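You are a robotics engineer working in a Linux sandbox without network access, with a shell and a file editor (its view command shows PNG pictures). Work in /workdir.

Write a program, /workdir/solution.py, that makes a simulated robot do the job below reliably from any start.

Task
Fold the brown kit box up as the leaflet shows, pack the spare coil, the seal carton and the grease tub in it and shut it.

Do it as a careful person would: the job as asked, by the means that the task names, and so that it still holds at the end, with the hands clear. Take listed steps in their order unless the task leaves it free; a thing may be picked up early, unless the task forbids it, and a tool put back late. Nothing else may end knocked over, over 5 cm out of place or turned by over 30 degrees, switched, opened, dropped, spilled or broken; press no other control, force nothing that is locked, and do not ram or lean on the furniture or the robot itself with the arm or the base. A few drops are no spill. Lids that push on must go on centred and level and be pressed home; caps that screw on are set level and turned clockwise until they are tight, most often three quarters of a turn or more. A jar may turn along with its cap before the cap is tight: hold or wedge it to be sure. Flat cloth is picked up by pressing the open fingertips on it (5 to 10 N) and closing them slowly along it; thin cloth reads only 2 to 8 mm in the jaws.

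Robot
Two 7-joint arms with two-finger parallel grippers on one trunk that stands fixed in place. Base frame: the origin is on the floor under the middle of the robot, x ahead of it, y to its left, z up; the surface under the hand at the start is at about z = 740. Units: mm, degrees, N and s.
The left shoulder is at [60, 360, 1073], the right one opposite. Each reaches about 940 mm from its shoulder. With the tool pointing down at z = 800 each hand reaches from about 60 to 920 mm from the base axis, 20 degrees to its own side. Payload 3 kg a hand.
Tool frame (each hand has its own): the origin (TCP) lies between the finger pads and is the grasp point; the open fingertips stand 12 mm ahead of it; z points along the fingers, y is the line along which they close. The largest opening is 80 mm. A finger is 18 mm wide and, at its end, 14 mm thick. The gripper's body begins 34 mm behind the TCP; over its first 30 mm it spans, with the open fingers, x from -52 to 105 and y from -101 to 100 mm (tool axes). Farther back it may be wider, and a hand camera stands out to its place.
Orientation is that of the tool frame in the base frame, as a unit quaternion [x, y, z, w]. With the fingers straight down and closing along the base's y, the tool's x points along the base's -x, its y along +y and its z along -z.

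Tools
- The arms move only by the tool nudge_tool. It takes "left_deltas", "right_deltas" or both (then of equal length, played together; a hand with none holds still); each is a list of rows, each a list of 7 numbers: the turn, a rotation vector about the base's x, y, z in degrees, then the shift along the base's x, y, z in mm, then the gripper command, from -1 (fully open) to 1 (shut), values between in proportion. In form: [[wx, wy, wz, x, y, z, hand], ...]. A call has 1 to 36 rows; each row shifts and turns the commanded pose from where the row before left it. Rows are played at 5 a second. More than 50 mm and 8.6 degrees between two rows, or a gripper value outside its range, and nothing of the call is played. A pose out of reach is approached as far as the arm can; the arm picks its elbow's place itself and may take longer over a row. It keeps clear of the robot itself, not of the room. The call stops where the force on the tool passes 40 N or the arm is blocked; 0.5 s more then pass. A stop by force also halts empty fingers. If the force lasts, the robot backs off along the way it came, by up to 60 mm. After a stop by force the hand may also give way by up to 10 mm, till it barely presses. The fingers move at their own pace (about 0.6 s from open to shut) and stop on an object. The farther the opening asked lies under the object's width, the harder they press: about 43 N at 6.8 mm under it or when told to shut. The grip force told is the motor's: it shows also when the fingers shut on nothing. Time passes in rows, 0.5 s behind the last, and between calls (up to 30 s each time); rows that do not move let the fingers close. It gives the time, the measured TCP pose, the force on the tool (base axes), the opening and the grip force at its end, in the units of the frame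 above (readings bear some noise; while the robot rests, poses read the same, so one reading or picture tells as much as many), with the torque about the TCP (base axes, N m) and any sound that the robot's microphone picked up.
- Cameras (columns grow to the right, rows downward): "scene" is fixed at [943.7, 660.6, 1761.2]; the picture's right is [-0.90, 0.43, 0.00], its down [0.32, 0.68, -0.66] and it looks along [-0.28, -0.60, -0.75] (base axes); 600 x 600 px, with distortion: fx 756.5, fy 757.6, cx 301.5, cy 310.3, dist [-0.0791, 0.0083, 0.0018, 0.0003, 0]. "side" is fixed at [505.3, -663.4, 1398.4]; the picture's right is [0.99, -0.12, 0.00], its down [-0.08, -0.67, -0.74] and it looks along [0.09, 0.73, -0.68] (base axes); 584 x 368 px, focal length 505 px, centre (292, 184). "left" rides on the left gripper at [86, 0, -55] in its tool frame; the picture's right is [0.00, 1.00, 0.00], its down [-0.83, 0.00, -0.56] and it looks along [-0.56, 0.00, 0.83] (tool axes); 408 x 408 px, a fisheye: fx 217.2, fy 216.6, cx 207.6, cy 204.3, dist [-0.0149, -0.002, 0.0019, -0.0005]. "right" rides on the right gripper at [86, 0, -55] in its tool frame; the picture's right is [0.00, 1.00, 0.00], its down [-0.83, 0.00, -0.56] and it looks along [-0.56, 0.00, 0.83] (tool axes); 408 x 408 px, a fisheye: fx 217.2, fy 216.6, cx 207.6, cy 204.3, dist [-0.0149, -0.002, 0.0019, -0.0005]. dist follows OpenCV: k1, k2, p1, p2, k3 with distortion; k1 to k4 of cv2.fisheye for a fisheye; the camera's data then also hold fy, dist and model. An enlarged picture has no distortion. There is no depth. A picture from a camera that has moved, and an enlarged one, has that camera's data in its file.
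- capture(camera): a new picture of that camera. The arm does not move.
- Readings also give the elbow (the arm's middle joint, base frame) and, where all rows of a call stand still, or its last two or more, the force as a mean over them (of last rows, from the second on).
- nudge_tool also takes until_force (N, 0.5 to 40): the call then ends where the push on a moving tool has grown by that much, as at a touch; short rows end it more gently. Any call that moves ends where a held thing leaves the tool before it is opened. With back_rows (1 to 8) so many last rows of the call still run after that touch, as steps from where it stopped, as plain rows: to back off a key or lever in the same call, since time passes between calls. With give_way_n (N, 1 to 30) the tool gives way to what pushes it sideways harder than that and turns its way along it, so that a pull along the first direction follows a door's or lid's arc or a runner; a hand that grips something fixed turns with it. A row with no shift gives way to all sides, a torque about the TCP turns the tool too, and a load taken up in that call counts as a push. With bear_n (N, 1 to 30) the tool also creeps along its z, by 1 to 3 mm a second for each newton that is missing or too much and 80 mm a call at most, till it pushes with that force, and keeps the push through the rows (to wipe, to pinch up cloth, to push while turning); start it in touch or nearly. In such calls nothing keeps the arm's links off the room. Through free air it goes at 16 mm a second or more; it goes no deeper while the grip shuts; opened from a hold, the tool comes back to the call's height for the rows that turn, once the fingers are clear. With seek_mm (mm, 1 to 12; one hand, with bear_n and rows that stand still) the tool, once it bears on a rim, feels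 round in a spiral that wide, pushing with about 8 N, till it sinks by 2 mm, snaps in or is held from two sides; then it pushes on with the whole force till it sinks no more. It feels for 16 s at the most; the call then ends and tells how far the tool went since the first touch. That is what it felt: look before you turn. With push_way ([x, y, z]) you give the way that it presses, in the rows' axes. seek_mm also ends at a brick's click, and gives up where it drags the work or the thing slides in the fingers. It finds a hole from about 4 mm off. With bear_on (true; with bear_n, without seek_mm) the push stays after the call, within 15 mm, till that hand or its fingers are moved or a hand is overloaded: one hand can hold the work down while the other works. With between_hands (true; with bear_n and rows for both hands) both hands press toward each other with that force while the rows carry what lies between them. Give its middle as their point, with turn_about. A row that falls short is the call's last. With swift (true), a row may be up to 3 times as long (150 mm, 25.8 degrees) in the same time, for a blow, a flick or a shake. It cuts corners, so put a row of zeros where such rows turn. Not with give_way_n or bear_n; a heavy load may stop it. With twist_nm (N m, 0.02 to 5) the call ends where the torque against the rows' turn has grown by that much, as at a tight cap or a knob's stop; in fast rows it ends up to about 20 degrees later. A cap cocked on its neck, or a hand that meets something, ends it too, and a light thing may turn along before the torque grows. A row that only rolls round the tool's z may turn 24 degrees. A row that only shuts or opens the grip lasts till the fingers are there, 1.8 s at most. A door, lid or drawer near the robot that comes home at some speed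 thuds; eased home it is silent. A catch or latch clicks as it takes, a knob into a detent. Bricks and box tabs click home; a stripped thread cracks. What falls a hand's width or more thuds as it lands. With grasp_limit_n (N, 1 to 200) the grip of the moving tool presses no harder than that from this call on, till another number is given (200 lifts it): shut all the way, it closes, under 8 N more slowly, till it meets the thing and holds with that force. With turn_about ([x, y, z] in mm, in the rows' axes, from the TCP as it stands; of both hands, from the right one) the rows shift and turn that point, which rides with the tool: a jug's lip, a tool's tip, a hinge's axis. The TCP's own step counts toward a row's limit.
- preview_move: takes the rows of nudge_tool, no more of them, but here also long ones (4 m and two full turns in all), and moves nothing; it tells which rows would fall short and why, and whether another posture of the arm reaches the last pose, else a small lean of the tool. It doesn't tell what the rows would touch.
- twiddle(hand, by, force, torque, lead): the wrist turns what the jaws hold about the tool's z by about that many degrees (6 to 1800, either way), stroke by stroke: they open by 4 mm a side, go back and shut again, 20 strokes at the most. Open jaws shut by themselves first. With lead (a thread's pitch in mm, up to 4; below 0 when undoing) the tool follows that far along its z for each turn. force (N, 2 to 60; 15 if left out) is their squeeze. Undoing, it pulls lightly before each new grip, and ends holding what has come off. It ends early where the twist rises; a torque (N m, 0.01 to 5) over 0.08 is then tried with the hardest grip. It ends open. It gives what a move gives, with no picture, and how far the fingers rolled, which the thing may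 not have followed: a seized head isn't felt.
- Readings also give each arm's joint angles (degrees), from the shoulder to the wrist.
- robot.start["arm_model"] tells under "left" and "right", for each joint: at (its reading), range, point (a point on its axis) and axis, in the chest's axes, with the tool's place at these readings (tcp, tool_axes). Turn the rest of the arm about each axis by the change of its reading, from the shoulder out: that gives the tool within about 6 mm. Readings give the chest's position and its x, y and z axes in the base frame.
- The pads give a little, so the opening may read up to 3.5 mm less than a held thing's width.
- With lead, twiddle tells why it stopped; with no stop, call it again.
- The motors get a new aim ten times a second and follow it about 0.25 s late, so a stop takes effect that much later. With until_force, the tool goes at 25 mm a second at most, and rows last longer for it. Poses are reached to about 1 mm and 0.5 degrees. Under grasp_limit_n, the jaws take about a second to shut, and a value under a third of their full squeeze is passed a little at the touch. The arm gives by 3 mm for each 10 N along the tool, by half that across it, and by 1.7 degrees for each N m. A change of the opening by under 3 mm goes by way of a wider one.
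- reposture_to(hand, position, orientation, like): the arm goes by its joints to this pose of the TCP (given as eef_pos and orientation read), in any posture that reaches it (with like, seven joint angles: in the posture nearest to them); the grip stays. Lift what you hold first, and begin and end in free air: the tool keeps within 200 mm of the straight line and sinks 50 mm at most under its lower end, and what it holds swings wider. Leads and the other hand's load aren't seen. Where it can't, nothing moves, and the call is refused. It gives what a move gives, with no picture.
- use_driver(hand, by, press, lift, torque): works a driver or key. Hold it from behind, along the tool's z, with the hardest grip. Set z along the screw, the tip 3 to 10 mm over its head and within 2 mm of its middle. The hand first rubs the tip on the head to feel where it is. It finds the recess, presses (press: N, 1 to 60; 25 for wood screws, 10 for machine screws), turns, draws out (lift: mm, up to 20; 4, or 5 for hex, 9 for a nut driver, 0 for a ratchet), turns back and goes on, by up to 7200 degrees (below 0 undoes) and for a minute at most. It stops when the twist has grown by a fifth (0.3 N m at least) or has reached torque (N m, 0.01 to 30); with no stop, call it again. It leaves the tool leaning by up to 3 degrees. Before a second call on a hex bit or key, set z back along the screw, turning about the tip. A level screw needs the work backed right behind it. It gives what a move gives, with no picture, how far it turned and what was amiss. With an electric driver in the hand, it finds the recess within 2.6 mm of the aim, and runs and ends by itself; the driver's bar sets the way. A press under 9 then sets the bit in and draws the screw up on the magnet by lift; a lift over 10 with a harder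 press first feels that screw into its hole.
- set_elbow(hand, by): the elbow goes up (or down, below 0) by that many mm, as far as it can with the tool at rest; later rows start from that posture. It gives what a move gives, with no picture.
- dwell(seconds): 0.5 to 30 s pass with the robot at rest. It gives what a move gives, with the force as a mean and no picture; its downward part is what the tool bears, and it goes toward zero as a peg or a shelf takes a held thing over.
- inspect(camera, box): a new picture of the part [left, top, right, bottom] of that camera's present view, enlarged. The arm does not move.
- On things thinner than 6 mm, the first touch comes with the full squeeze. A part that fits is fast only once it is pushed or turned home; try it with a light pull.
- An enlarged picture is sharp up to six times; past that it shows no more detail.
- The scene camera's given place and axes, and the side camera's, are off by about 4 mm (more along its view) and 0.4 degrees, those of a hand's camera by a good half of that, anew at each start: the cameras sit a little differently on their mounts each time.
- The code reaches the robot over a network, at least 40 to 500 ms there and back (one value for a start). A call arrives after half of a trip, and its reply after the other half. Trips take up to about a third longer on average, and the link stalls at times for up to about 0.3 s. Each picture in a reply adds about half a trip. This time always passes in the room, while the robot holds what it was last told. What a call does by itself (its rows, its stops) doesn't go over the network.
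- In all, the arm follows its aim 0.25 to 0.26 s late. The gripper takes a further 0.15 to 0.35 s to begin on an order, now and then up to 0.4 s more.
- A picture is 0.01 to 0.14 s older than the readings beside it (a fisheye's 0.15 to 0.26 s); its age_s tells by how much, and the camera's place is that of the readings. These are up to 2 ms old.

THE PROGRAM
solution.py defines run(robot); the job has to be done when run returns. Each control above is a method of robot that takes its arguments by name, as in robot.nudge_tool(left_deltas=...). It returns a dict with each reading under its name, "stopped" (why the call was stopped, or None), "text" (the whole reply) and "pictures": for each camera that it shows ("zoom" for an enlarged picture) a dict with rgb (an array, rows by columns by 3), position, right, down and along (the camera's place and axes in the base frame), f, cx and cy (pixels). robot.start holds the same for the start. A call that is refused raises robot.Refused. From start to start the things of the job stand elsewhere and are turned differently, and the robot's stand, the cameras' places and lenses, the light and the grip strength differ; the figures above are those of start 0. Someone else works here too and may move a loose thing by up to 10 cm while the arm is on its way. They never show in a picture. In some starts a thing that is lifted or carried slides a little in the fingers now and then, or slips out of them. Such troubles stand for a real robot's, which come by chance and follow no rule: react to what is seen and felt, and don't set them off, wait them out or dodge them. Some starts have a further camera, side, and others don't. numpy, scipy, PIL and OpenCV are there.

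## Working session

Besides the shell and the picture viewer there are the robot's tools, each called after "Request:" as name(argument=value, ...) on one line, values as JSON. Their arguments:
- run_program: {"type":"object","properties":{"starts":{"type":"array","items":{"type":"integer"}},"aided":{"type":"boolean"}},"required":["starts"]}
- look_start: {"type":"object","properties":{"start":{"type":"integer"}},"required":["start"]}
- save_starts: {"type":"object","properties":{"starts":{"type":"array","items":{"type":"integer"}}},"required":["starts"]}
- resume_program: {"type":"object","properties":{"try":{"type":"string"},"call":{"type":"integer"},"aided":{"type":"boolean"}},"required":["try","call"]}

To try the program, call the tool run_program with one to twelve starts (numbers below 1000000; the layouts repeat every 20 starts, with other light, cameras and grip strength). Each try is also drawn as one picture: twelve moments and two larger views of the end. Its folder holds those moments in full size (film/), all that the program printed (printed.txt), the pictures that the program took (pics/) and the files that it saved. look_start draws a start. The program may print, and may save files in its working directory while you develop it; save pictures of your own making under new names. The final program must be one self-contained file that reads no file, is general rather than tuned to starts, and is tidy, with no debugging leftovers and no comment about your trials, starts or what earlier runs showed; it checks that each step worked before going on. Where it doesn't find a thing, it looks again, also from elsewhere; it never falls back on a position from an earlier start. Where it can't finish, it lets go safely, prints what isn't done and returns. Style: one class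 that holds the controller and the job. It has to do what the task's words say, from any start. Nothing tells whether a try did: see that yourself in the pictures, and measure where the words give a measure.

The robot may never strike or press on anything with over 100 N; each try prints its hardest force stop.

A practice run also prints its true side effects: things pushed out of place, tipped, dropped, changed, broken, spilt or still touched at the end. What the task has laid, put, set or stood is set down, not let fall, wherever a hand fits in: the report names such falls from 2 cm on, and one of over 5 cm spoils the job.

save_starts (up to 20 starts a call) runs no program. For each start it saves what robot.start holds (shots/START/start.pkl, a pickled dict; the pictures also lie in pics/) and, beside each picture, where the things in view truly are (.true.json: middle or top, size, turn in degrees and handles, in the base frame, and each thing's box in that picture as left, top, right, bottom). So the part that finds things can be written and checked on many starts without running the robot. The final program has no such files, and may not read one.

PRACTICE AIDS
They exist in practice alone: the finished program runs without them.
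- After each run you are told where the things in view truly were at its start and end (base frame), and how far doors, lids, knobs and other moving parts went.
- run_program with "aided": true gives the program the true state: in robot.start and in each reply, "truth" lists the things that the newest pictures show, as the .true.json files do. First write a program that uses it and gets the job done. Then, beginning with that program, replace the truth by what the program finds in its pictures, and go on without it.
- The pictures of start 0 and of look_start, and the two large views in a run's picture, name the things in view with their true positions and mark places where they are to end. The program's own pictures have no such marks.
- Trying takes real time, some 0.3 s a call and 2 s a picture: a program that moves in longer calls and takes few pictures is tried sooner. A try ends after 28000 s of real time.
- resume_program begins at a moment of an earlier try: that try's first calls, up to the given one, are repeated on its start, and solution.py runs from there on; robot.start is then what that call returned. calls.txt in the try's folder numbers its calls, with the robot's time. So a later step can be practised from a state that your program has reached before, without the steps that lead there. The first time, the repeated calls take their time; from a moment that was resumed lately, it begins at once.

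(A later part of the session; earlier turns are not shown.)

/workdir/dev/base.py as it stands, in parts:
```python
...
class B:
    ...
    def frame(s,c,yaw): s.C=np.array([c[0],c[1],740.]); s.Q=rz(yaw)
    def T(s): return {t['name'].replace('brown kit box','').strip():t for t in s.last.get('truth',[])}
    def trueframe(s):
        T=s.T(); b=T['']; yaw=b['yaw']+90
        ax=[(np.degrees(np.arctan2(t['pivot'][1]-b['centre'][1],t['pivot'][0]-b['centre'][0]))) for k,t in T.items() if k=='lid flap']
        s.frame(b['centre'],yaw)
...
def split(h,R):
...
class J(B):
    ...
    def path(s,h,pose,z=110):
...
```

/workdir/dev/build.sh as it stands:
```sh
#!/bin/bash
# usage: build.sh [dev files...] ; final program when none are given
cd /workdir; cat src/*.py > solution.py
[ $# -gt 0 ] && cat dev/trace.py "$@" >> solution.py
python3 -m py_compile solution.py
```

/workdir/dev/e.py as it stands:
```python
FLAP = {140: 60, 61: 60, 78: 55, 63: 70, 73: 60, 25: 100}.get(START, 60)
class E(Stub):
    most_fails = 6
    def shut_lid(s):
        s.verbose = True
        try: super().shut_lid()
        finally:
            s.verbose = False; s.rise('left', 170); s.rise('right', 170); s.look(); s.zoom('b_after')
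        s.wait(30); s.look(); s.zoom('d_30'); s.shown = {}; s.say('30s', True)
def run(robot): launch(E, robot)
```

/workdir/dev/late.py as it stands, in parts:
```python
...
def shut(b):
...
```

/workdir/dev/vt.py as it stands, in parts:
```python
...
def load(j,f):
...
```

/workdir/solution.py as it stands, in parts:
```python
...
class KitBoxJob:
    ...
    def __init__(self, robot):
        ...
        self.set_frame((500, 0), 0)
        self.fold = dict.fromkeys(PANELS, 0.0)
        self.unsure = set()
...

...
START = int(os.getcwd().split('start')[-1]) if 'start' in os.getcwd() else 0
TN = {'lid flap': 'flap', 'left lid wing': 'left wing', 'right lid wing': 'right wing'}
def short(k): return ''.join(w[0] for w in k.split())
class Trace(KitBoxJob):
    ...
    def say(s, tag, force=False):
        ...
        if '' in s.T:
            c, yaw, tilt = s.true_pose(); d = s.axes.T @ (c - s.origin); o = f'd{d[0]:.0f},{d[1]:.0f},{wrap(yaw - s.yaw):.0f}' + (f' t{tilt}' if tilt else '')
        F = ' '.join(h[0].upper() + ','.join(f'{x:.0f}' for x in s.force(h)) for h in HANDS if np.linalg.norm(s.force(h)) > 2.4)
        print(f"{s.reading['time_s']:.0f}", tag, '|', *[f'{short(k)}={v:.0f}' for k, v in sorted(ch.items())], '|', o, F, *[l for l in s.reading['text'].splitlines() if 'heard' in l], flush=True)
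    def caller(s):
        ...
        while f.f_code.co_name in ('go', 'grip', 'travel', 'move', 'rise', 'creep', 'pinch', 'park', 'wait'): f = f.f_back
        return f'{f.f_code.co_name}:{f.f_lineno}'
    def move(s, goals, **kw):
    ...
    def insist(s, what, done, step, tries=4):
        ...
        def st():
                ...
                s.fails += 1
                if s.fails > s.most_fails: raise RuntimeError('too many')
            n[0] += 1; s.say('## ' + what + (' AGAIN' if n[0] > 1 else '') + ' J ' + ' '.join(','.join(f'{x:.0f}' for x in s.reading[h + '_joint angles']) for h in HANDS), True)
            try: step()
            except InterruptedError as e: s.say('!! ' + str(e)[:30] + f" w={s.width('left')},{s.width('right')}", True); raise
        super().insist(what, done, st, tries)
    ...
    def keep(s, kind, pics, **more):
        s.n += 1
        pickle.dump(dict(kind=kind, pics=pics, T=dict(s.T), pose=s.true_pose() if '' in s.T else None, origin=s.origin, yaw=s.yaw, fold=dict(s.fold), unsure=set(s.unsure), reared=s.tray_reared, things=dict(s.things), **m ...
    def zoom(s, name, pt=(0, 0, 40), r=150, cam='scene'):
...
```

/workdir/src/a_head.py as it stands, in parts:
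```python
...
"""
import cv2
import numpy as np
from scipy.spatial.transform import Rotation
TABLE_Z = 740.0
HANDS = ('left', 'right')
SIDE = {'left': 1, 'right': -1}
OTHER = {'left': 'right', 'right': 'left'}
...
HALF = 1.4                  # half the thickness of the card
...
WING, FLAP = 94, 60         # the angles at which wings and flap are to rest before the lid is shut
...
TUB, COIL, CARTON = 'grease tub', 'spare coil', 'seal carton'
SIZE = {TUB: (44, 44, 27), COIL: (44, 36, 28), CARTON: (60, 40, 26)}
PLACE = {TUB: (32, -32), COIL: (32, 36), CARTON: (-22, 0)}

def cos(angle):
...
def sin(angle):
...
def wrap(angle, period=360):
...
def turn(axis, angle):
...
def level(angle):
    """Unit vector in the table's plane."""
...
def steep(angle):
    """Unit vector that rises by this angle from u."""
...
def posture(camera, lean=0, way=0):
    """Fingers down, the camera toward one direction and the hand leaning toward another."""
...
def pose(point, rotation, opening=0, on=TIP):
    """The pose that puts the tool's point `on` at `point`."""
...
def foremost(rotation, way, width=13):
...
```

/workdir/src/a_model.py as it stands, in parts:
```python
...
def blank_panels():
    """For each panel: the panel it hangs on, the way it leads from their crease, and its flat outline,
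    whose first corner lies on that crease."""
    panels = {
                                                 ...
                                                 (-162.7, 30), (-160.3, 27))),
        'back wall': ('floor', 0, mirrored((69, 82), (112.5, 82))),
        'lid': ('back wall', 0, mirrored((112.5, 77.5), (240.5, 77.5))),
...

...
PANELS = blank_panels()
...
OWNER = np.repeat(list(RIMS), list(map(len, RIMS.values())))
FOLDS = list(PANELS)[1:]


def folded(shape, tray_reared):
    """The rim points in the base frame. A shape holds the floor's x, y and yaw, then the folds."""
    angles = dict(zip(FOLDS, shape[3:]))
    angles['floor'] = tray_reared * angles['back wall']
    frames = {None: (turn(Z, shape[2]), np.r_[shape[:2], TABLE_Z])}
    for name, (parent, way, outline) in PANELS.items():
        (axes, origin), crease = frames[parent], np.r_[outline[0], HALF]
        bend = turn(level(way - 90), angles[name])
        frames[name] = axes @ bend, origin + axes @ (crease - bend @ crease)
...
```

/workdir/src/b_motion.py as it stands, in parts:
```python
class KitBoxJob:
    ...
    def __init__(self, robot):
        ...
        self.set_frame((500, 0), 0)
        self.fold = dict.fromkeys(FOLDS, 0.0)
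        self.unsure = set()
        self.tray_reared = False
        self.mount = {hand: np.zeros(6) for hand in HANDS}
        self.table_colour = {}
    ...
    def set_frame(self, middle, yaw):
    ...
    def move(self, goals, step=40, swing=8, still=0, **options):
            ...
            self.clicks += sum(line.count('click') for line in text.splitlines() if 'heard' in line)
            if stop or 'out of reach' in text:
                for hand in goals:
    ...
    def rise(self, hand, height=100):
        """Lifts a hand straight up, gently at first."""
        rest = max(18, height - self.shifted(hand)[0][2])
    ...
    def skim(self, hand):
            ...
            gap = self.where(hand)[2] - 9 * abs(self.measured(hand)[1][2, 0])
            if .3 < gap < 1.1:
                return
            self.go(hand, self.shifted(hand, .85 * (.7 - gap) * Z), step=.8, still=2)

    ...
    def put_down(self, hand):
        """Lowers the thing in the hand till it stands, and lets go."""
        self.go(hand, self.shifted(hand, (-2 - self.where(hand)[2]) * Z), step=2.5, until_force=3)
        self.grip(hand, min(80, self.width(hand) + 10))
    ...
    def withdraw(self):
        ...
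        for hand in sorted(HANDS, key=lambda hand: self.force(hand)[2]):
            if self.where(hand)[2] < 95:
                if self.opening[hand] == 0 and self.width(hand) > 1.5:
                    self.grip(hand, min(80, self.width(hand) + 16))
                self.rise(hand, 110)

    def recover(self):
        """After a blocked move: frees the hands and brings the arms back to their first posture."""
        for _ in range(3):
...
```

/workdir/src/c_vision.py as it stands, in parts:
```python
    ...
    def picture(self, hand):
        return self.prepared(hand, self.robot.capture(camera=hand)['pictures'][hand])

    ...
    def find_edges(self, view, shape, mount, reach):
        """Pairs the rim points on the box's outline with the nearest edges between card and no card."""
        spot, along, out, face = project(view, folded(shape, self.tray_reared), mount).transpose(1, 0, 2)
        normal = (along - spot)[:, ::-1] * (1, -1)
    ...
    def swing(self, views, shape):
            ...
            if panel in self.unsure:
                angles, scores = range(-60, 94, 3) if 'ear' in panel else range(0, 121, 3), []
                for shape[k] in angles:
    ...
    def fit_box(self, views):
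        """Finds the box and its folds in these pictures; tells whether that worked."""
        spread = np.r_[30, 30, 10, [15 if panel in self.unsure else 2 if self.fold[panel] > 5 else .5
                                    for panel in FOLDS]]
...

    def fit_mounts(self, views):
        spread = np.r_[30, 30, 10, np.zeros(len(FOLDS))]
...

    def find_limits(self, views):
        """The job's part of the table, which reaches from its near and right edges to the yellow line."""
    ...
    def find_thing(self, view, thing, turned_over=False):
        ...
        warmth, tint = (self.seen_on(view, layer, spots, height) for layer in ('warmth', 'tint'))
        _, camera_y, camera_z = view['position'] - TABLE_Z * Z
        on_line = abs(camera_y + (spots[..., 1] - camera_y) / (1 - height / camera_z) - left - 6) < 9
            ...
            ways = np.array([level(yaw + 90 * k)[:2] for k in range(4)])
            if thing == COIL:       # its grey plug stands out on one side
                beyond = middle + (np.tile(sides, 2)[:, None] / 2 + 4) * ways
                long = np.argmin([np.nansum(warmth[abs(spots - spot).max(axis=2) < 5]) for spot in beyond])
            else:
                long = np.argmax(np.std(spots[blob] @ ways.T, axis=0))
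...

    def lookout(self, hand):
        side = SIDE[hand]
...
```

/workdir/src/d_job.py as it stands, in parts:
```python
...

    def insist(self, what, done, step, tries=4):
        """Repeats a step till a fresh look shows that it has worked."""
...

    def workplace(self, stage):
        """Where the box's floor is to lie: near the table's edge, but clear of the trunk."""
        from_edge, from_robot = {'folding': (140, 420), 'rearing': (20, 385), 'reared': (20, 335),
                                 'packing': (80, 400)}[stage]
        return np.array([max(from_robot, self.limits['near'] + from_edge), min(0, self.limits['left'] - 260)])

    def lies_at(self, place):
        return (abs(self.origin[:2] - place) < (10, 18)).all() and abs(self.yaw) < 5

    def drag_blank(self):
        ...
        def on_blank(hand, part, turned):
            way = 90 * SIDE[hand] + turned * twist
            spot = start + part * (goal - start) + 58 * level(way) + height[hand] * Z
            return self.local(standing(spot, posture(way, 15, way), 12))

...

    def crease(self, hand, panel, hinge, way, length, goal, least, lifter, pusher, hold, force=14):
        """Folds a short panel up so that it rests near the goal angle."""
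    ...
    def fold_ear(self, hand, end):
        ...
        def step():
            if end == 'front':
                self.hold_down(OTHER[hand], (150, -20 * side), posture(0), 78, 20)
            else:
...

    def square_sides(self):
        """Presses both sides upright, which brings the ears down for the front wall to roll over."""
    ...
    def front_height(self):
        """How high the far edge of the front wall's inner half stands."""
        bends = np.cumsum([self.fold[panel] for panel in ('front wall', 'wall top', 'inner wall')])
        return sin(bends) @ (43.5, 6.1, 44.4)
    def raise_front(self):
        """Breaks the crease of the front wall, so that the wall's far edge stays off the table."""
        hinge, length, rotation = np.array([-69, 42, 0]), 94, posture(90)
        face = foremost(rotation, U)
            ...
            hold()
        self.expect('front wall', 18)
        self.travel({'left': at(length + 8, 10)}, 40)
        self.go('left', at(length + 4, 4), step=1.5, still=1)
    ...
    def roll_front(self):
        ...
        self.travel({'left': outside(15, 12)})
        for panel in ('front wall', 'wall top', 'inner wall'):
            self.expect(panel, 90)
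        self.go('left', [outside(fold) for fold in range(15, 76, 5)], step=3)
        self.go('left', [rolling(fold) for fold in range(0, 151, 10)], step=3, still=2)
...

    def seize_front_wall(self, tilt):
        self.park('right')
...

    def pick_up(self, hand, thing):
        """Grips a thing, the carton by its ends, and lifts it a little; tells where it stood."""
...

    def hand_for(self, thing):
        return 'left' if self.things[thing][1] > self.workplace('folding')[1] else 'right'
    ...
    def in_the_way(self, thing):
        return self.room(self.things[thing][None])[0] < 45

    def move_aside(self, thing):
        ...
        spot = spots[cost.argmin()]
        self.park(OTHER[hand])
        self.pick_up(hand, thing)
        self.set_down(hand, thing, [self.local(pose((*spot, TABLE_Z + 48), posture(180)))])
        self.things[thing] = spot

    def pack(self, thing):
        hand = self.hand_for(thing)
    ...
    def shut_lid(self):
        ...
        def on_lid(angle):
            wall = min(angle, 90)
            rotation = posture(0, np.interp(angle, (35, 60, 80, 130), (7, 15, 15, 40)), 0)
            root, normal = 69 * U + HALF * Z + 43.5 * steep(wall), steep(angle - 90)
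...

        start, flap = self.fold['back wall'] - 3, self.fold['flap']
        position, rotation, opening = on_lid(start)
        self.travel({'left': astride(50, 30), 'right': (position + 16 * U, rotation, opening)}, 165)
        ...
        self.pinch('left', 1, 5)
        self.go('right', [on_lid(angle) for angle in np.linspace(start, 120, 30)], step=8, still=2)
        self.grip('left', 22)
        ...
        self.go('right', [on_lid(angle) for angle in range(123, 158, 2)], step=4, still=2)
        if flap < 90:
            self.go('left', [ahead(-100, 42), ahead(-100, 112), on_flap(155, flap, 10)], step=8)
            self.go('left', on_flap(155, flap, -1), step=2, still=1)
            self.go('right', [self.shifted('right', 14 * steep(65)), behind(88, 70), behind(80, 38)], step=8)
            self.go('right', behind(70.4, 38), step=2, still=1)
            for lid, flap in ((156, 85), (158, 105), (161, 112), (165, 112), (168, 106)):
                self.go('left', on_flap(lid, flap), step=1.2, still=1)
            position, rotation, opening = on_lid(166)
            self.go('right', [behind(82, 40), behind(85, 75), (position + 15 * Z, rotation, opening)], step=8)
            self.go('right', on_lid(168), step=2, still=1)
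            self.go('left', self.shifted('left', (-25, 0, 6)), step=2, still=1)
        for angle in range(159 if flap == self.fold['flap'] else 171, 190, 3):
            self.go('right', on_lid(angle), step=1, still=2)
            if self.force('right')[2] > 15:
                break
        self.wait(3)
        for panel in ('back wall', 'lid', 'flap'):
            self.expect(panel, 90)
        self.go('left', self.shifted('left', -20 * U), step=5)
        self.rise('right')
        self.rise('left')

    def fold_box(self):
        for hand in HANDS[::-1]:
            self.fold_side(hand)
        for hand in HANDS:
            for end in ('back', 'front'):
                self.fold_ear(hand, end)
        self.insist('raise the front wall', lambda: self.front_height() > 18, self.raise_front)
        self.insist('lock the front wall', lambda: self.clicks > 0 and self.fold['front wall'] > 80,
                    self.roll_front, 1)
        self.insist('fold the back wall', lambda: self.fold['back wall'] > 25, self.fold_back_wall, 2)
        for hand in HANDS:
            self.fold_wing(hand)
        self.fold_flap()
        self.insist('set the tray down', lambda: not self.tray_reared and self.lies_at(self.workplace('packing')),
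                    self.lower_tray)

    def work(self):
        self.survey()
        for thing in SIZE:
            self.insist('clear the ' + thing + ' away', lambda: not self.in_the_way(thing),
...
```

```bash
cd /workdir && cp -r src /workdir/dev/src_046 && python3 - <<'E'
import re
def edit(p,*pairs):
    s=open(p).read()
    for a,b in pairs:
        assert a in s,(p,a)
        s=s.replace(a,b)
    open(p,'w').write(s)
def between(p,a,b,new):
    s=open(p).read(); i=s.index(a); k=s.index(b,i) if b else len(s)
    open(p,'w').write(s[:i]+new+s[k:])
# ---- model: floor and back wall both hinge on the table
edit('src/a_model.py',("'back wall': ('floor', 0,","'back wall': (None, 0,"),("FOLDS = list(PANELS)[1:]\n",""),
 ("def folded(shape, tray_reared):","def folded(shape):"),
 ("""    angles = dict(zip(FOLDS, shape[3:]))
    angles['floor'] = tray_reared * angles['back wall']
""",""),
 ("for name, (parent, way, outline) in PANELS.items():\n        (axes","for (name, (parent, way, outline)), angle in zip(PANELS.items(), shape[3:]):\n        (axes"),
 ("angles[name])","angle)"),
 ("whose first corner lies on that crease.\"\"\"","whose first corner lies on that crease. Floor and back wall both rise from the table.\"\"\""))
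s=open('src/c_vision.py').read().replace(", self.tray_reared)",")").replace("FOLDS","PANELS"); open('src/c_vision.py','w').write(s)
edit('src/b_motion.py',("dict.fromkeys(FOLDS, 0.0)","dict.fromkeys(PANELS, 0.0)"),("        self.tray_reared = False\n","        self.pushes = {}\n"),
 ("""            if .3 < gap < 1.1:
                return
            self.go(hand, self.shifted(hand, .85 * (.7 - gap) * Z), step=.8, still=2)""",
  """            if .8 < gap < 1.5:
                return
            self.go(hand, self.shifted(hand, .85 * (1.15 - gap) * Z), step=.8, still=2)"""),
 ("""            if self.where(hand)[2] < 95:
                if self.opening[hand] == 0 and self.width(hand) > 1.5:
                    self.grip(hand, min(80, self.width(hand) + 16))
                self.rise(hand, 110)
""","""            if self.opening[hand] == 0 and self.width(hand) > 1.5:
                self.grip(hand, min(80, self.width(hand) + 20))
                self.go(hand, self.shifted(hand, -50 * self.shifted(hand)[1][:, 2]), step=8)
            if self.where(hand)[2] < 95:
                self.rise(hand, 110)
"""))
edit('src/c_vision.py',("range(0, 121, 3)","range(0, 100, 3)"),
 ("[15 if panel in self.unsure else 2 if","[15 if panel in self.unsure else 3 if"),
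 ("""            if thing == COIL:       # its grey plug stands out on one side
                beyond = middle + (np.tile(sides, 2)[:, None] / 2 + 4) * ways
                long = np.argmin([np.nansum(warmth[abs(spots - spot).max(axis=2) < 5]) for spot in beyond])
""","""            if thing == COIL:       # its grey plug stands out on one side
                plug = spots[(warmth < -.06) & (np.linalg.norm(spots - middle, axis=2) < 31)]
                long = np.argmax(ways @ np.sum(plug - middle, axis=0))
"""))
between('src/c_vision.py',"    def lookout",None,'''    def expect(self, panel, angle=None):
        """Notes where a panel should have come to rest, for the next look to check."""
        self.fold[panel] = self.fold[panel] if angle is None else angle
        self.unsure.add(panel)

    def views_from(self, goals, height):
        self.travel(goals, height, still=2)
        return [self.picture(hand) for hand in goals]

    def survey(self):
        """Looks over the whole table, from one place after another, till all of the job is found."""
        views = []
        for x, y in ((480, 200), (620, 180), (400, 270)):
            views += self.views_from({hand: self.local(pose((x, y * SIDE[hand], TABLE_Z + 290),
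                                                            posture(90 * SIDE[hand]), 80)) for hand in HANDS}, 290)
            if (self.limits or self.find_limits(views)) and self.fit_box(views):
                self.find_things(views)
                if len(self.things) == len(SIZE):
                    return
            elif max(self.fold.values()) > 12:
                self.unsure = set(PANELS)
        raise RuntimeError('the box, or a thing that goes into it, is not to be found')

    def look(self, *hands):
        """Finds the box and its folds again; with one hand's camera while the other hand holds it down."""
        before = self.origin
        x, y, _ = self.origin + 40 * self.axes[:, 0]
        views = self.views_from({hand: self.local(pose((min(x, 620), y + 170 * SIDE[hand], TABLE_Z + 200),
                                                       posture(90 * SIDE[hand], 10, 90 * SIDE[hand]), 80))
                                 for hand in hands or HANDS}, 170)
        found = self.fit_box(views)
        if hands:
            if not found or np.linalg.norm(self.origin - before) > 12:
                raise InterruptedError('the box is not where it was')
        elif found:
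            self.find_things(views)
        else:
            self.survey()

    def calibrate(self):
        """Learns from the flat blank how the hands' cameras sit on their mounts."""
        views = []
        for u, camera in ((-10, 180), (130, 20)):
            views += self.views_from({hand: pose((u, 170 * SIDE[hand], 200), posture(camera * SIDE[hand]), 80)
                                      for hand in HANDS}, 170)
        share, _, mounts = self.refine(views, self.shape(), np.r_[30, 30, 10, np.zeros(len(PANELS))],
                                       np.repeat((2.5, .3), 3))
        if share > .6:
            self.mount = mounts

    def sight(self, hand, thing, goal):
        """A thing's middle and yaw as the hand sees them from this pose, or None."""
        view, = self.views_from({hand: goal}, goal[0][2])
        found = self.find_thing(view, thing) or thing == TUB and self.find_thing(view, thing, True)
        if found:
            self.things[thing] = found[0]
        return found

    def locate(self, hand, thing):
        """Looks down on a thing, from elsewhere if it does not show, till it is seen from close by."""
        for camera, height in ((180, 130), (90 * SIDE[hand], 200), (180, 140), (135 * SIDE[hand], 250), (180, 130)):
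            spot = self.things[thing]
            found = self.sight(hand, thing, self.local(pose(np.r_[spot, TABLE_Z + height] - 20 * level(camera),
                                                            posture(camera), 80)))
            if found and np.linalg.norm(found[0] - spot) < 35:
                return found
        del self.things[thing]
        self.survey()
        raise InterruptedError('the ' + thing + ' is not where it was')

''')
between('src/c_vision.py',"    def fit_mounts","    def find_limits","")
# ---- job
J='src/d_job.py'
between(J,"    def insist","    def workplace","")
edit(J,("'rearing': (20, 385)","'rearing': (-25, 385)"),("'packing': (80, 400)","'packing': (90, 400)"),
 ("58 * level(way)","95 * level(way)"),("posture(way, 15, way), 12","posture(way, 10, way), 12"),
 ("self.hold_down(OTHER[hand], (150, -20 * side), posture(0), 78, 20)","self.hold_down(OTHER[hand], (170, -35 * side), posture(0, 15, -45 * side), 50, 20)"))
between(J,"    def crease","    def square_sides",'''    def crease(self, hand, panel, hinge, way, length, goal, lifter, pusher, hold, force=14):
        """Folds a short panel up so that it rests near the goal angle."""
        hinge = np.r_[hinge, 0]
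        if self.fold[panel] < 12:
            self.lift_edge(hand, hinge, way, length, 50, lifter, hold, force)
            self.expect(panel, 22)
        else:
            hold()
        self.look(hand)
        if self.fold[panel] < 12:
            return
        if panel in self.pushes and self.fold[panel] > .6 * goal:
            self.pushes[panel] += 1.5 * (goal - self.fold[panel])
        self.expect(panel, goal)
        self.overfold(hand, hinge, way, length, min(self.pushes.setdefault(panel, goal / .59 + 5), 172), pusher)

    def fold_side(self, hand):
        side = SIDE[hand]
        self.crease(hand, hand + ' side', (0, 81.5 * side), 90 * side, 43.5, 91,
                    posture(180), posture(90 * side, 8, 90 * side),
                    lambda: self.hold_down(OTHER[hand], (0, -45 * side), posture(-90 * side, 10, -90 * side), 50))
        for end in ENDS:
            self.expect(f'{hand} {end} ear', -30 * (self.fold[hand + ' side'] > 60))

    def fold_ear(self, hand, end):
        """Swings an ear in across the floor. The finger rises as it goes, to keep the ear off the floor."""
        side, sign = SIDE[hand], ENDS[end]
        panel, rotation = f'{hand} {end} ear', posture(90 - 90 * sign)

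        def behind(fold):
            along = sign * cos(fold) * U - side * sin(fold) * V
            normal = sign * sin(fold) * U + side * cos(fold) * V
            hinge = np.array([66 * sign, 82.7 * side, np.interp(fold, (45, 90, 125), (23, 35, 31))])
            corner = np.array(foremost(rotation, -normal))
            return pose(hinge + 32 * along + HALF * normal, rotation, 0, corner)

        if end == 'front':
            self.hold_down(OTHER[hand], (170, -35 * side), posture(0, 15, -45 * side), 50, 20)
        else:
            self.hold_down(OTHER[hand], (-115, 0), posture(180), 78, 20)
        self.look(hand)
        self.travel({hand: behind(-70)})
        self.expect(panel, 40)
        self.go(hand, [behind(fold) for fold in range(-60, 71, 10)], step=7)
        if self.go(hand, [behind(fold) for fold in range(75, 151, 5)], step=4, until_force=8):
            self.wait(3)
            self.expect(panel, 85)
            self.go(hand, [behind(fold) for fold in range(140, 60, -10)], step=7)
        else:
            self.go(hand, behind(40), step=7)

''')
edit(J,("for panel in ('front wall', 'wall top', 'inner wall')])","for panel in FRONT])"),
 ("np.array([-69, 42, 0]), 94, posture(90)","np.array([-69, 50, 0]), 94, posture(90, 6, 90)"),
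 ("""        self.expect('front wall', 18)
""","""        for panel in FRONT:
            self.expect(panel, 10 * (panel != 'inner wall'))
"""),
 ("""        for panel in ('front wall', 'wall top', 'inner wall'):
            self.expect(panel, 90)
""","""        for panel in (*FRONT, 'left front ear', 'right front ear'):
            self.expect(panel, 90)
"""))
between(J,"    def seize_front_wall","    def pick_up",'''    def seize_front_wall(self):
        tilt = self.fold['floor']
        self.park('right')
        self.travel({'left': self.wall_grip(44, tilt, 80)}, 190)
        self.go('left', self.wall_grip(44, tilt), step=8, still=1)
        self.pinch('left', 6, 11.5)
        self.unsure |= {'floor', 'back wall'}
        return tilt

    def slide_tray(self, stage, tilt):
        """Takes the tray that the left hand holds to a workplace, and sets it straight."""
        self.set_frame(self.workplace(stage), 0)
        self.go('left', self.wall_grip(0, tilt), step=6, swing=2, still=2)

    def fold_back_wall(self):
        """Tips the tray upright over the back wall. It then rests half reared, with the lid flat."""
        first = self.seize_front_wall()
        self.slide_tray('rearing', first)
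        self.fold.update({'floor': 38, 'back wall': 0})
        self.go('left', [self.wall_grip(0, tilt) for tilt in np.linspace(first, 86, 25)[1:]], still=2)
        self.wait(3)
        self.go('left', [self.wall_grip(0, tilt) for tilt in range(84, 47, -4)], still=2)
        self.slide_tray('reared', 48)
        self.grip('left', 40)
        self.go('left', self.wall_grip(40, 48, 75), step=10)
        self.rise('left', 210)

    def fold_wing(self, hand):
        side = SIDE[hand]
        self.crease(hand, hand + ' wing', (198, 77.5 * side), 90 * side, 34.5, WING,
                    posture(0), posture(90 * side, 10, 90 * side),
                    lambda: self.hold_down(OTHER[hand], (200, -48 * side), posture(-90 * side, 15, -90 * side), 40))

    def fold_flap(self):
        self.crease('right', 'flap', (240.5, -50), 0, 34, FLAP, posture(-90, 12, -90), posture(-90, 12, -90),
                    lambda: self.hold_down('left', (190, 45), posture(90, 18, 90), 30, 28), 17)

    def lower_tray(self):
        """Sets the tray back on its floor, wholly on the table."""
        tilt = self.seize_front_wall()
        self.slide_tray('packing', tilt)
        self.fold.update({'floor': 0, 'back wall': self.fold['back wall'] + tilt})
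        self.go('left', [self.wall_grip(0, at) for at in np.linspace(tilt, 0, 14)[1:]], still=2)
        self.grip('left', 34)

''')
between(J,"    def pick_up","    def hand_for",'''    def roomiest_grip(self, thing, middle, yaw):
        """The camera's direction, the thing's breadth and the opening of a grip that touches nothing else."""
        length, breadth, _ = SIZE[thing]
        grips = {CARTON: [(yaw + 90, length), (yaw, breadth)], COIL: [(yaw, breadth), (yaw + 90, length)],
                 TUB: [(camera, breadth) for camera in (180, 90, 135, 225)]}[thing]
        others = [np.r_[self.things[other], TABLE_Z + 27] + 28 * level(way)
                  for other in SIZE.keys() - {thing} for way in range(0, 360, 30)]
        obstacles = np.r_[folded(self.shape())[:, 0], others] - (*middle, TABLE_Z)

        def gap(grip):
            across, along, height = abs(obstacles @ turn(Z, grip[0])).T
            fingers = np.maximum(along - grip[2] / 2 - 14, across - 10)[height > 8]
            body = np.maximum(along - 101, across - 52)[height > 50]
            return min(3, *fingers, *body)

        return max([(180 + wrap(camera, 180), across, min(80, across + spare))
                    for camera, across in grips for spare in (28, 14)], key=gap)

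    def pick_up(self, hand, thing):
        """Grips a thing and lifts it a little; tells its breadth between the fingers."""
        self.park(OTHER[hand])
        middle, yaw = self.locate(hand, thing)
        camera, across, opening = self.roomiest_grip(thing, middle, yaw)

        def over(height, opening):
            return self.local(pose((*middle, TABLE_Z + height), posture(camera), opening))

        self.sight(hand, thing, over(62, 80))
        if np.linalg.norm(self.things[thing] - middle) > 14:
            raise InterruptedError('the ' + thing + ' has moved')
        self.go(hand, over(40, opening), step=8, still=2)
        if not self.go(hand, over(8, opening), step=5, until_force=8):
            raise InterruptedError('a finger lands on the ' + thing)
        self.pinch(hand, 20, across + 10, 20)
        self.carrier = hand
        self.rise(hand, 56)
        return across

    def set_down(self, hand, thing, route):
        """Carries a thing along poses that end above its place, lowers it till it stands, and lets go."""
        for goal in route:
            self.travel({hand: goal}, goal[0][2], still=2)
            self.things[thing] = self.measured(hand)[0][:2]
            if self.width(hand) < 20:
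                self.carrier = None
                raise InterruptedError('the ' + thing + ' has slipped out')
        self.put_down(hand)
        self.rise(hand, 110)

''')
edit(J,("""        self.park(OTHER[hand])
        self.pick_up(hand, thing)
        self.set_down(hand, thing, [self.local(pose((*spot, TABLE_Z + 48), posture(180)))])
        self.things[thing] = spot
""","""        self.pick_up(hand, thing)
        self.set_down(hand, thing, [self.local(pose((*spot, TABLE_Z + 44), posture(180)))])
"""),("return self.room(self.things[thing][None])[0] < 45","return self.room(self.things[thing][None])[0] < (38 if self.fold['left side'] > 60 else 45)"))
between(J,"    def pack(","    def shut_lid",'''    def in_box(self, thing):
        return (self.axes.T @ (np.r_[self.things[thing], 0] - self.origin))[:2]

    def is_packed(self, thing):
        return self.is_locked() and (abs(self.in_box(thing)) < (58, 72)).all()

    def free_place(self, thing):
        """The spot nearest to a thing's place where it and the fingers clear the walls and the other things."""
        spots = np.mgrid[-44:48:2, -50:52:2].reshape(2, -1).T
        needs = np.add(FOOTPRINT[thing], (0, 17))
        gaps = [np.min((62, 80) - abs(spots - (2, 0)) - needs, axis=1)]
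        gaps += [np.max(abs(spots - self.in_box(other)) - needs - FOOTPRINT[other], axis=1)
                 for other in SIZE if self.is_packed(other)]
        return spots[np.argmin(np.linalg.norm(spots - PLACE[thing], axis=1) - 10 * np.min(gaps, axis=0).clip(max=4))]

    def pack(self, thing):
        """Carries a thing low to the side of the box, and only just over the wall into it."""
        hand = self.hand_for(thing)
        u, v = self.free_place(thing)
        across = self.pick_up(hand, thing)
        beside = self.where(hand)[1]
        if thing == CARTON and across < SIZE[thing][0]:
            route = [(u, beside, 44)]
        else:
            route = [(u, beside, 44), (u, 135 * np.sign(beside), 44), (u, v, 60)]
        self.set_down(hand, thing, [pose(point, posture(180)) for point in route])

''')
edit(J,("            wall = min(angle, 90)\n","            wall = min(angle - bend, 90)\n"),
 ("        start, flap = self.fold['back wall'] - 3, self.fold['flap']\n","        bend, flap = self.fold['lid'], self.fold['flap']\n        start = self.fold['back wall'] + bend - 3\n"))
between(J,"        if flap < 90:",None,'''        self.go('left', [ahead(-100, 42), ahead(-100, 112), on_flap(155, flap, 10)], step=8)
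        self.go('left', on_flap(155, flap, -1), step=2, still=1)
        self.go('right', [self.shifted('right', 14 * steep(65)), behind(88, 70), behind(80, 38)], step=8)
        self.go('right', behind(70.4, 38), step=2, still=1)
        for lid, flap in ((156, 85), (158, 105), (161, 112), (165, 112), (168, 106)):
            self.go('left', on_flap(lid, flap), step=1.2, still=1)
        position, rotation, opening = on_lid(166)
        self.go('right', [behind(82, 40), behind(85, 75), (position + 15 * Z, rotation, opening)], step=8)
        self.go('right', on_lid(168), step=2, still=1)
        self.go('left', self.shifted('left', (-25, 0, 6)), step=2, still=1)
        for angle in (171, 174, 177, 180, 182):
            self.go('right', on_lid(angle), step=1, still=2)
            if self.force('right')[2] > 15:
                break
        self.wait(3)
        self.fold.update({'back wall': 88, 'lid': 92, 'flap': 88})
        self.go('left', self.shifted('left', -20 * U), step=5)
        self.rise('right')
        self.rise('left')
        self.wait(5)

    def is_locked(self):
        return self.fold['front wall'] > 80 and self.fold['wall top'] + self.fold['inner wall'] > 150

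    def to_do(self):
        """The steps that the last look shows as not yet done, in their order: name, tries allowed, action."""
        fold = self.fold
        loose = [thing for thing in SIZE if not self.is_packed(thing)]
        for thing in filter(self.in_the_way, loose):
            yield f'move the {thing} aside', 6, partial(self.move_aside, thing)
        if not self.is_locked():
            if max(fold.values()) < 12 and not any(self.mount[hand].any() for hand in HANDS):
                if not self.lies_at(self.workplace('folding')):
                    yield 'lay the blank straight', 14, self.drag_blank
                yield 'check the cameras', 3, self.calibrate
            for hand in HANDS[::-1]:
                if fold[hand + ' side'] < (83 if max(fold[f'{hand} {end} ear'] for end in ENDS) < 20 else 60):
                    yield f'fold the {hand} side', 5, partial(self.fold_side, hand)
            for hand in HANDS:
                for end in ENDS:
                    if fold[f'{hand} {end} ear'] < 72:
                        yield f'fold the {hand} {end} ear', 5, partial(self.fold_ear, hand, end)
            if self.front_height() < 18:
                yield 'raise the front wall', 6, self.raise_front
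            yield 'lock the front wall', 3, self.roll_front
        if min(fold['left wing'], fold['right wing']) < 80 or fold['flap'] < FLAP - 14:
            if fold['floor'] < 22:
                yield 'fold the back wall', 3, self.fold_back_wall
            for hand in HANDS:
                if fold[hand + ' wing'] < 86:
                    yield f'fold the {hand} wing', 5, partial(self.fold_wing, hand)
            yield 'fold the flap', 5, self.fold_flap
        if fold['back wall'] + fold['lid'] < 172:
            if fold['floor'] > 6 or not self.lies_at(self.workplace('packing'), 2.5):
                yield 'set the tray down', 4, self.lower_tray
            for thing in loose:
                yield f'pack the {thing}', 6, partial(self.pack, thing)
            yield 'shut the lid', 4, self.shut_lid

    def attempt(self, action):
        """Does a step, frees the hands whether it went through or not, and looks at what has come of it."""
        try:
            action()
            self.withdraw()
            self.look()
        except InterruptedError:
            self.recover()
            self.look()

    def run(self):
        tries, name = Counter(), 'find the box and its contents'
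        try:
            self.survey()
            while step := next(self.to_do(), None):
                name, allowed, action = step
                tries[name] += 1
                if tries[name] > allowed:
                    raise RuntimeError(f'{allowed} tries have failed')
                self.attempt(action)
        except (RuntimeError, InterruptedError, self.robot.Refused) as trouble:
            self.recover()
            print(f'The job is not done. Could not {name}, nor do what follows it: {trouble}.')
        else:
            print('The box is folded, packed and shut.')


def run(robot):
    KitBoxJob(robot).run()
''')
edit(J,("""    def lies_at(self, place):
        return (abs(self.origin[:2] - place) < (10, 18)).all() and abs(self.yaw) < 5""",
"""    def lies_at(self, place, slack=1):
        return (abs(np.r_[self.origin[:2] - place, self.yaw]) < slack * np.array((10, 18, 5))).all()"""),
("        self.go('right', [on_lid(angle) for angle in np.linspace(start, 120, 30)]","        self.unsure |= {'back wall', 'lid', 'flap'}\n        self.go('right', [on_lid(angle) for angle in np.linspace(start, 120, 30)]"))
edit('src/b_motion.py',("""        self.go(hand, self.shifted(hand, (-2 - self.where(hand)[2]) * Z), step=2.5, until_force=3)""",
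"""        self.go(hand, self.shifted(hand, (-2 - self.where(hand)[2]) * Z), step=3, until_force=3)"""))
edit('src/a_head.py',("import cv2\n","from collections import Counter\nfrom functools import partial\n\nimport cv2\n"),
 ("PLACE = {TUB: (32, -32), COIL: (32, 36), CARTON: (-22, 0)}","PLACE = {TUB: (32, -32), COIL: (32, 36), CARTON: (-24, 0)}\nFOOTPRINT = {TUB: (22, 22), COIL: (26, 18), CARTON: (20, 30)}     # half extents along u and v when packed\nENDS = {'back': 1, 'front': -1}\nFRONT = ('front wall', 'wall top', 'inner wall')"))
E
cat > dev/trace.py <<'E'


# ======================= dev harness
import os, sys, pickle, traceback, contextlib
np.set_printoptions(precision=1, suppress=True, linewidth=200)
START = int(os.getcwd().split('start')[-1]) if 'start' in os.getcwd() else 0
TN = {'lid flap': 'flap', 'left lid wing': 'left wing', 'right lid wing': 'right wing'}
def short(k): return 'fl' if k == 'floor' else ''.join(w[0] for w in k.split())
class Trace(KitBoxJob):
    verbose = False; most_fails = 9
    def __init__(s, robot):
        s.T = {}; s.shown = {}; s.n = 0; s.fails = 0; s.seen = Counter()
        super().__init__(robot); s.eat(robot.start)
    def eat(s, r):
        for t in r.get('truth', []) or []:
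            k = t['name'].replace('brown kit box', '').strip(); s.T[TN.get(k, k)] = t
    def true_pose(s):
        b = s.T['']; yaw = s.yaw + wrap(b['yaw'] + 90 - s.yaw, 180)
        return np.array(b['centre']) + level(yaw) * 69 * (cos(b['tilt']) - 1), yaw, b['tilt']
    def true_folds(s):
        f = {k: t['now'] for k, t in s.T.items() if 'now' in t and k in PANELS}
        if '' in s.T:
            f['floor'] = s.T['']['tilt']
            if 'back wall' in f: f['back wall'] -= f['floor']
        return f
    def off(s):
        if '' not in s.T: return ''
        c, yaw, tilt = s.true_pose(); d = s.axes.T @ (c - s.origin); return f'd{d[0]:.0f},{d[1]:.0f},{wrap(yaw - s.yaw):.0f}'
    def say(s, tag, force=False):
        ch = {k: v for k, v in s.true_folds().items() if abs(v - s.shown.get(k, 0)) > 2.5}
        if not (ch or force): return
        s.shown.update(ch)
        F = ' '.join(h[0].upper() + ','.join(f'{x:.0f}' for x in s.force(h)) for h in HANDS if np.linalg.norm(s.force(h)) > 2.4)
        print(f"{s.reading['time_s']:.0f}", tag, '|', *[f'{short(k)}={v:.0f}' for k, v in sorted(ch.items())], '|', s.off(), F, *[l for l in s.reading['text'].splitlines() if 'heard' in l], flush=True)
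    def caller(s):
        f = sys._getframe(2)
        while f.f_code.co_name in ('go', 'grip', 'travel', 'move', 'rise', 'creep', 'pinch', 'park', 'wait', 'views_from'): f = f.f_back
        return f'{f.f_code.co_name}:{f.f_lineno}'
    def move(s, goals, **kw):
        try: ok = super().move(goals, **kw)
        except InterruptedError as e:
            s.eat(s.reading); s.say('!m ' + s.caller() + ' ' + str(e)[:72].replace('the force on the tool passed its limit', 'F') + ' '.join(l[60:170] for l in s.reading['text'].splitlines() if 'out of reach' in l) + ' '.join(str(s.where(h).round()) for h in goals), True); raise
        s.eat(s.reading); s.say(s.caller(), 'heard' in s.reading['text'] or s.verbose); return ok
    def attempt(s, action):
        name = next(s.to_do())[0]; s.seen[name] += 1
        if s.seen[name] > 1 and 'straight' not in name:
            s.fails += 1
            if s.fails > s.most_fails: raise RuntimeError('too many')
        s.say('## ' + name + (' AGAIN' if s.seen[name] > 1 else '') + f' @{s.origin[0]:.0f},{s.origin[1]:.0f},{s.yaw:.0f}', True)
        def act():
            try: action()
            except InterruptedError as e:
                if not str(e).startswith(('stopped', 'out of')): s.say('!! ' + str(e)[:60] + f" w={s.width('left')},{s.width('right')}", True)
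                raise
        super().attempt(act)
    def picture(s, hand):
        r = s.robot.capture(camera=hand); s.eat(r); return s.prepared(hand, r['pictures'][hand])
    def keep(s, kind, views, **more):
        s.n += 1; keys = ('position', 'right', 'down', 'along', 'f', 'cx', 'cy', 'fy', 'dist', 'rgb', 'hand')
        pickle.dump(dict(kind=kind, pics=[{k: v[k] for k in keys} for v in views], T=dict(s.T), true=s.true_folds(), pose=s.true_pose() if '' in s.T else None, origin=s.origin, yaw=s.yaw, fold=dict(s.fold), unsure=set(s.unsure), things=dict(s.things), mount=dict(s.mount), colour=dict(s.table_colour), limits=s.limits, **more), open(f'v{s.n:03d}_{kind}.pkl', 'wb'))
    def fit_box(s, views):
        s.keep('box', views); uns = set(s.unsure); ok = super().fit_box(views); t = s.true_folds()
        bad = [p for p in t if abs(t[p] - s.fold[p]) > 8 and (p in uns or len(views) > 1)]
        print(f"{s.reading['time_s']:.0f} {'?v' if bad or not ok else '  '} v{s.n} n{len(views)} {s.share:.2f}", s.off(), *[f"{short(p)}={s.fold[p]:.0f}" + (f'/{t[p]:.0f}' if p in t else '') for p in PANELS if p in uns or p in bad], flush=True)
        return ok
    def find_thing(s, view, thing, over=False):
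        r = super().find_thing(view, thing, over)
        if sys._getframe(1).f_code.co_name == 'sight':
            s.keep('thing', [view], thing=thing); t = s.T.get(thing)
            print(f"{s.reading['time_s']:.0f}    v{s.n}", thing, over, r and (r[0], round(r[1])), t and (t['centre'], t['yaw'], t['tilt']), flush=True)
        return r
    def calibrate(s): super().calibrate(); print('mounts', *s.mount.values(), s.limits)
    def zoom(s, name, pt=(0, 0, 40), r=150, cam='scene'):
        p = s.robot.start['pictures'][cam]
        d = s.origin + s.axes @ pt - p['position']; z = d @ p['along']; x = p['cx'] + p['f'] * (d @ p['right']) / z; y = p['cy'] + p['f'] * (d @ p['down']) / z; k = r * p['f'] / z
        h, w = p['rgb'].shape[:2]; r = s.robot.inspect(camera=cam, box=[int(max(0, x - k)), int(max(0, y - k)), int(min(w, x + k)), int(min(h, y + k))])
        s.eat(r); cv2.imwrite(name + '.png', list(r['pictures'].values())[0]['rgb'][:, :, ::-1])
def launch(cls, robot):
    with open('log.txt', 'w') as f, contextlib.redirect_stdout(f):
        try:
            j = cls(robot); j.run(); j.shown = {}; j.say('END', True)
        except Exception: print(traceback.format_exc())
E
echo 'def run(robot): launch(Trace, robot)' > dev/e.py
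cat > dev/fails.sh <<'E'
#!/bin/bash
for d in "$@"; do echo == $d; grep -E '!!|!m|AGAIN|not done|Error|\?v|is folded|^  File' $d/log.txt | grep -v 'straight AGAIN' | sed -e 's/array//g' -e 's/  */ /g' -e 's/| | //' | cut -c1-${W:-170}; done
E
dev/build.sh dev/e.py && python3 - <<'E'
# dry run with a fake robot that replays recorded pictures, to catch plain errors
import pickle,glob,numpy as np,sys,os
sys.path.insert(0,'/workdir'); import solution as S
from scipy.spatial.transform import Rotation
st=pickle.load(open('/workdir/shots/0/start.pkl','rb'))
d=pickle.load(open('/workdir/runs/046_start140/v001_table.pkl','rb'))
class R:
    start=st
    class Refused(Exception): pass
    def __init__(s): s.r=dict(st); s.r['text']=''; s.r['stopped']=None; s.n=0
    def nudge_tool(s,**k):
        s.n+=1
        for h in S.HANDS:
            for row in k.get(h+'_deltas',[]):
                assert np.linalg.norm(row[:3])<8.6 and np.linalg.norm(row[3:6])<50 and abs(row[6])<=1,row
                s.r[h+'_eef_pos']=np.add(s.r[h+'_eef_pos'],row[3:6]); s.r[h+'_orientation']=(Rotation.from_rotvec(np.radians(row[:3]))*Rotation.from_quat(s.r[h+'_orientation'])).as_quat()
        return dict(s.r)
    def dwell(s,**k): return dict(s.r)
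    def capture(s,camera): return dict(pictures={camera:[p for p in d['pics'] if p['hand']==camera][0]})
j=S.KitBoxJob(R()); j.survey(); print(j.origin,j.yaw,j.limits,j.things,[t[0] for t in j.to_do()])
j.bear=lambda *a:None; j.pinch=lambda *a:None; j.look=lambda *a:None; j.width=lambda h:40
for name,n,act in list(j.to_do()):
    try: act(); print(name,'ok',j.robot.n)
    except InterruptedError as e: print(name,e)
E
```

```text
[550.1 -34.9 740. ] -11.418059455439561 {'near': np.float64(354.0), 'right': np.float64(-294.0), 'left': np.float64(350.0)} {'grease tub': array([ 635.2, -270.7]), 'spare coil': array([532. , 184.7]), 'seal carton': array([688.4, 196.8])} ['move the spare coil aside', 'lay the blank straight', 'check the cameras', 'fold the right side', 'fold the left side', 'fold the left back ear', 'fold the left front ear', 'fold the right back ear', 'fold the right front ear', 'raise the front wall', 'lock the front wall', 'fold the back wall', 'fold the left wing', 'fold the right wing', 'fold the flap', 'set the tray down', 'pack the grease tub', 'pack the spare coil', 'pack the seal carton', 'shut the lid']
move the spare coil aside ok 11
lay the blank straight ok 16
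check the cameras ok 18
fold the right side ok 43
fold the left side ok 68
fold the left back ear ok 74
fold the left front ear ok 80
fold the right back ear ok 86
fold the right front ear ok 92
raise the front wall ok 132
lock the front wall ok 169
fold the back wall ok 179
fold the left wing ok 204
fold the right wing ok 229
fold the flap ok 253
set the tray down ok 259
pack the grease tub ok 271
pack the spare coil ok 283
pack the seal carton ok 295
shut the lid ok 323
```

```bash
cd /workdir && python3 - <<'E'
p='src/d_job.py'; s=open(p).read()
s=s.replace("        if min(fold['left wing'], fold['right wing']) < 80 or fold['flap'] < FLAP - 14:","        if len(loose) == len(SIZE) and (min(fold['left wing'], fold['right wing']) < 80 or fold['flap'] < FLAP - 14):")
open(p,'w').write(s)
E
dev/build.sh dev/e.py
```

```text
(no output)
```

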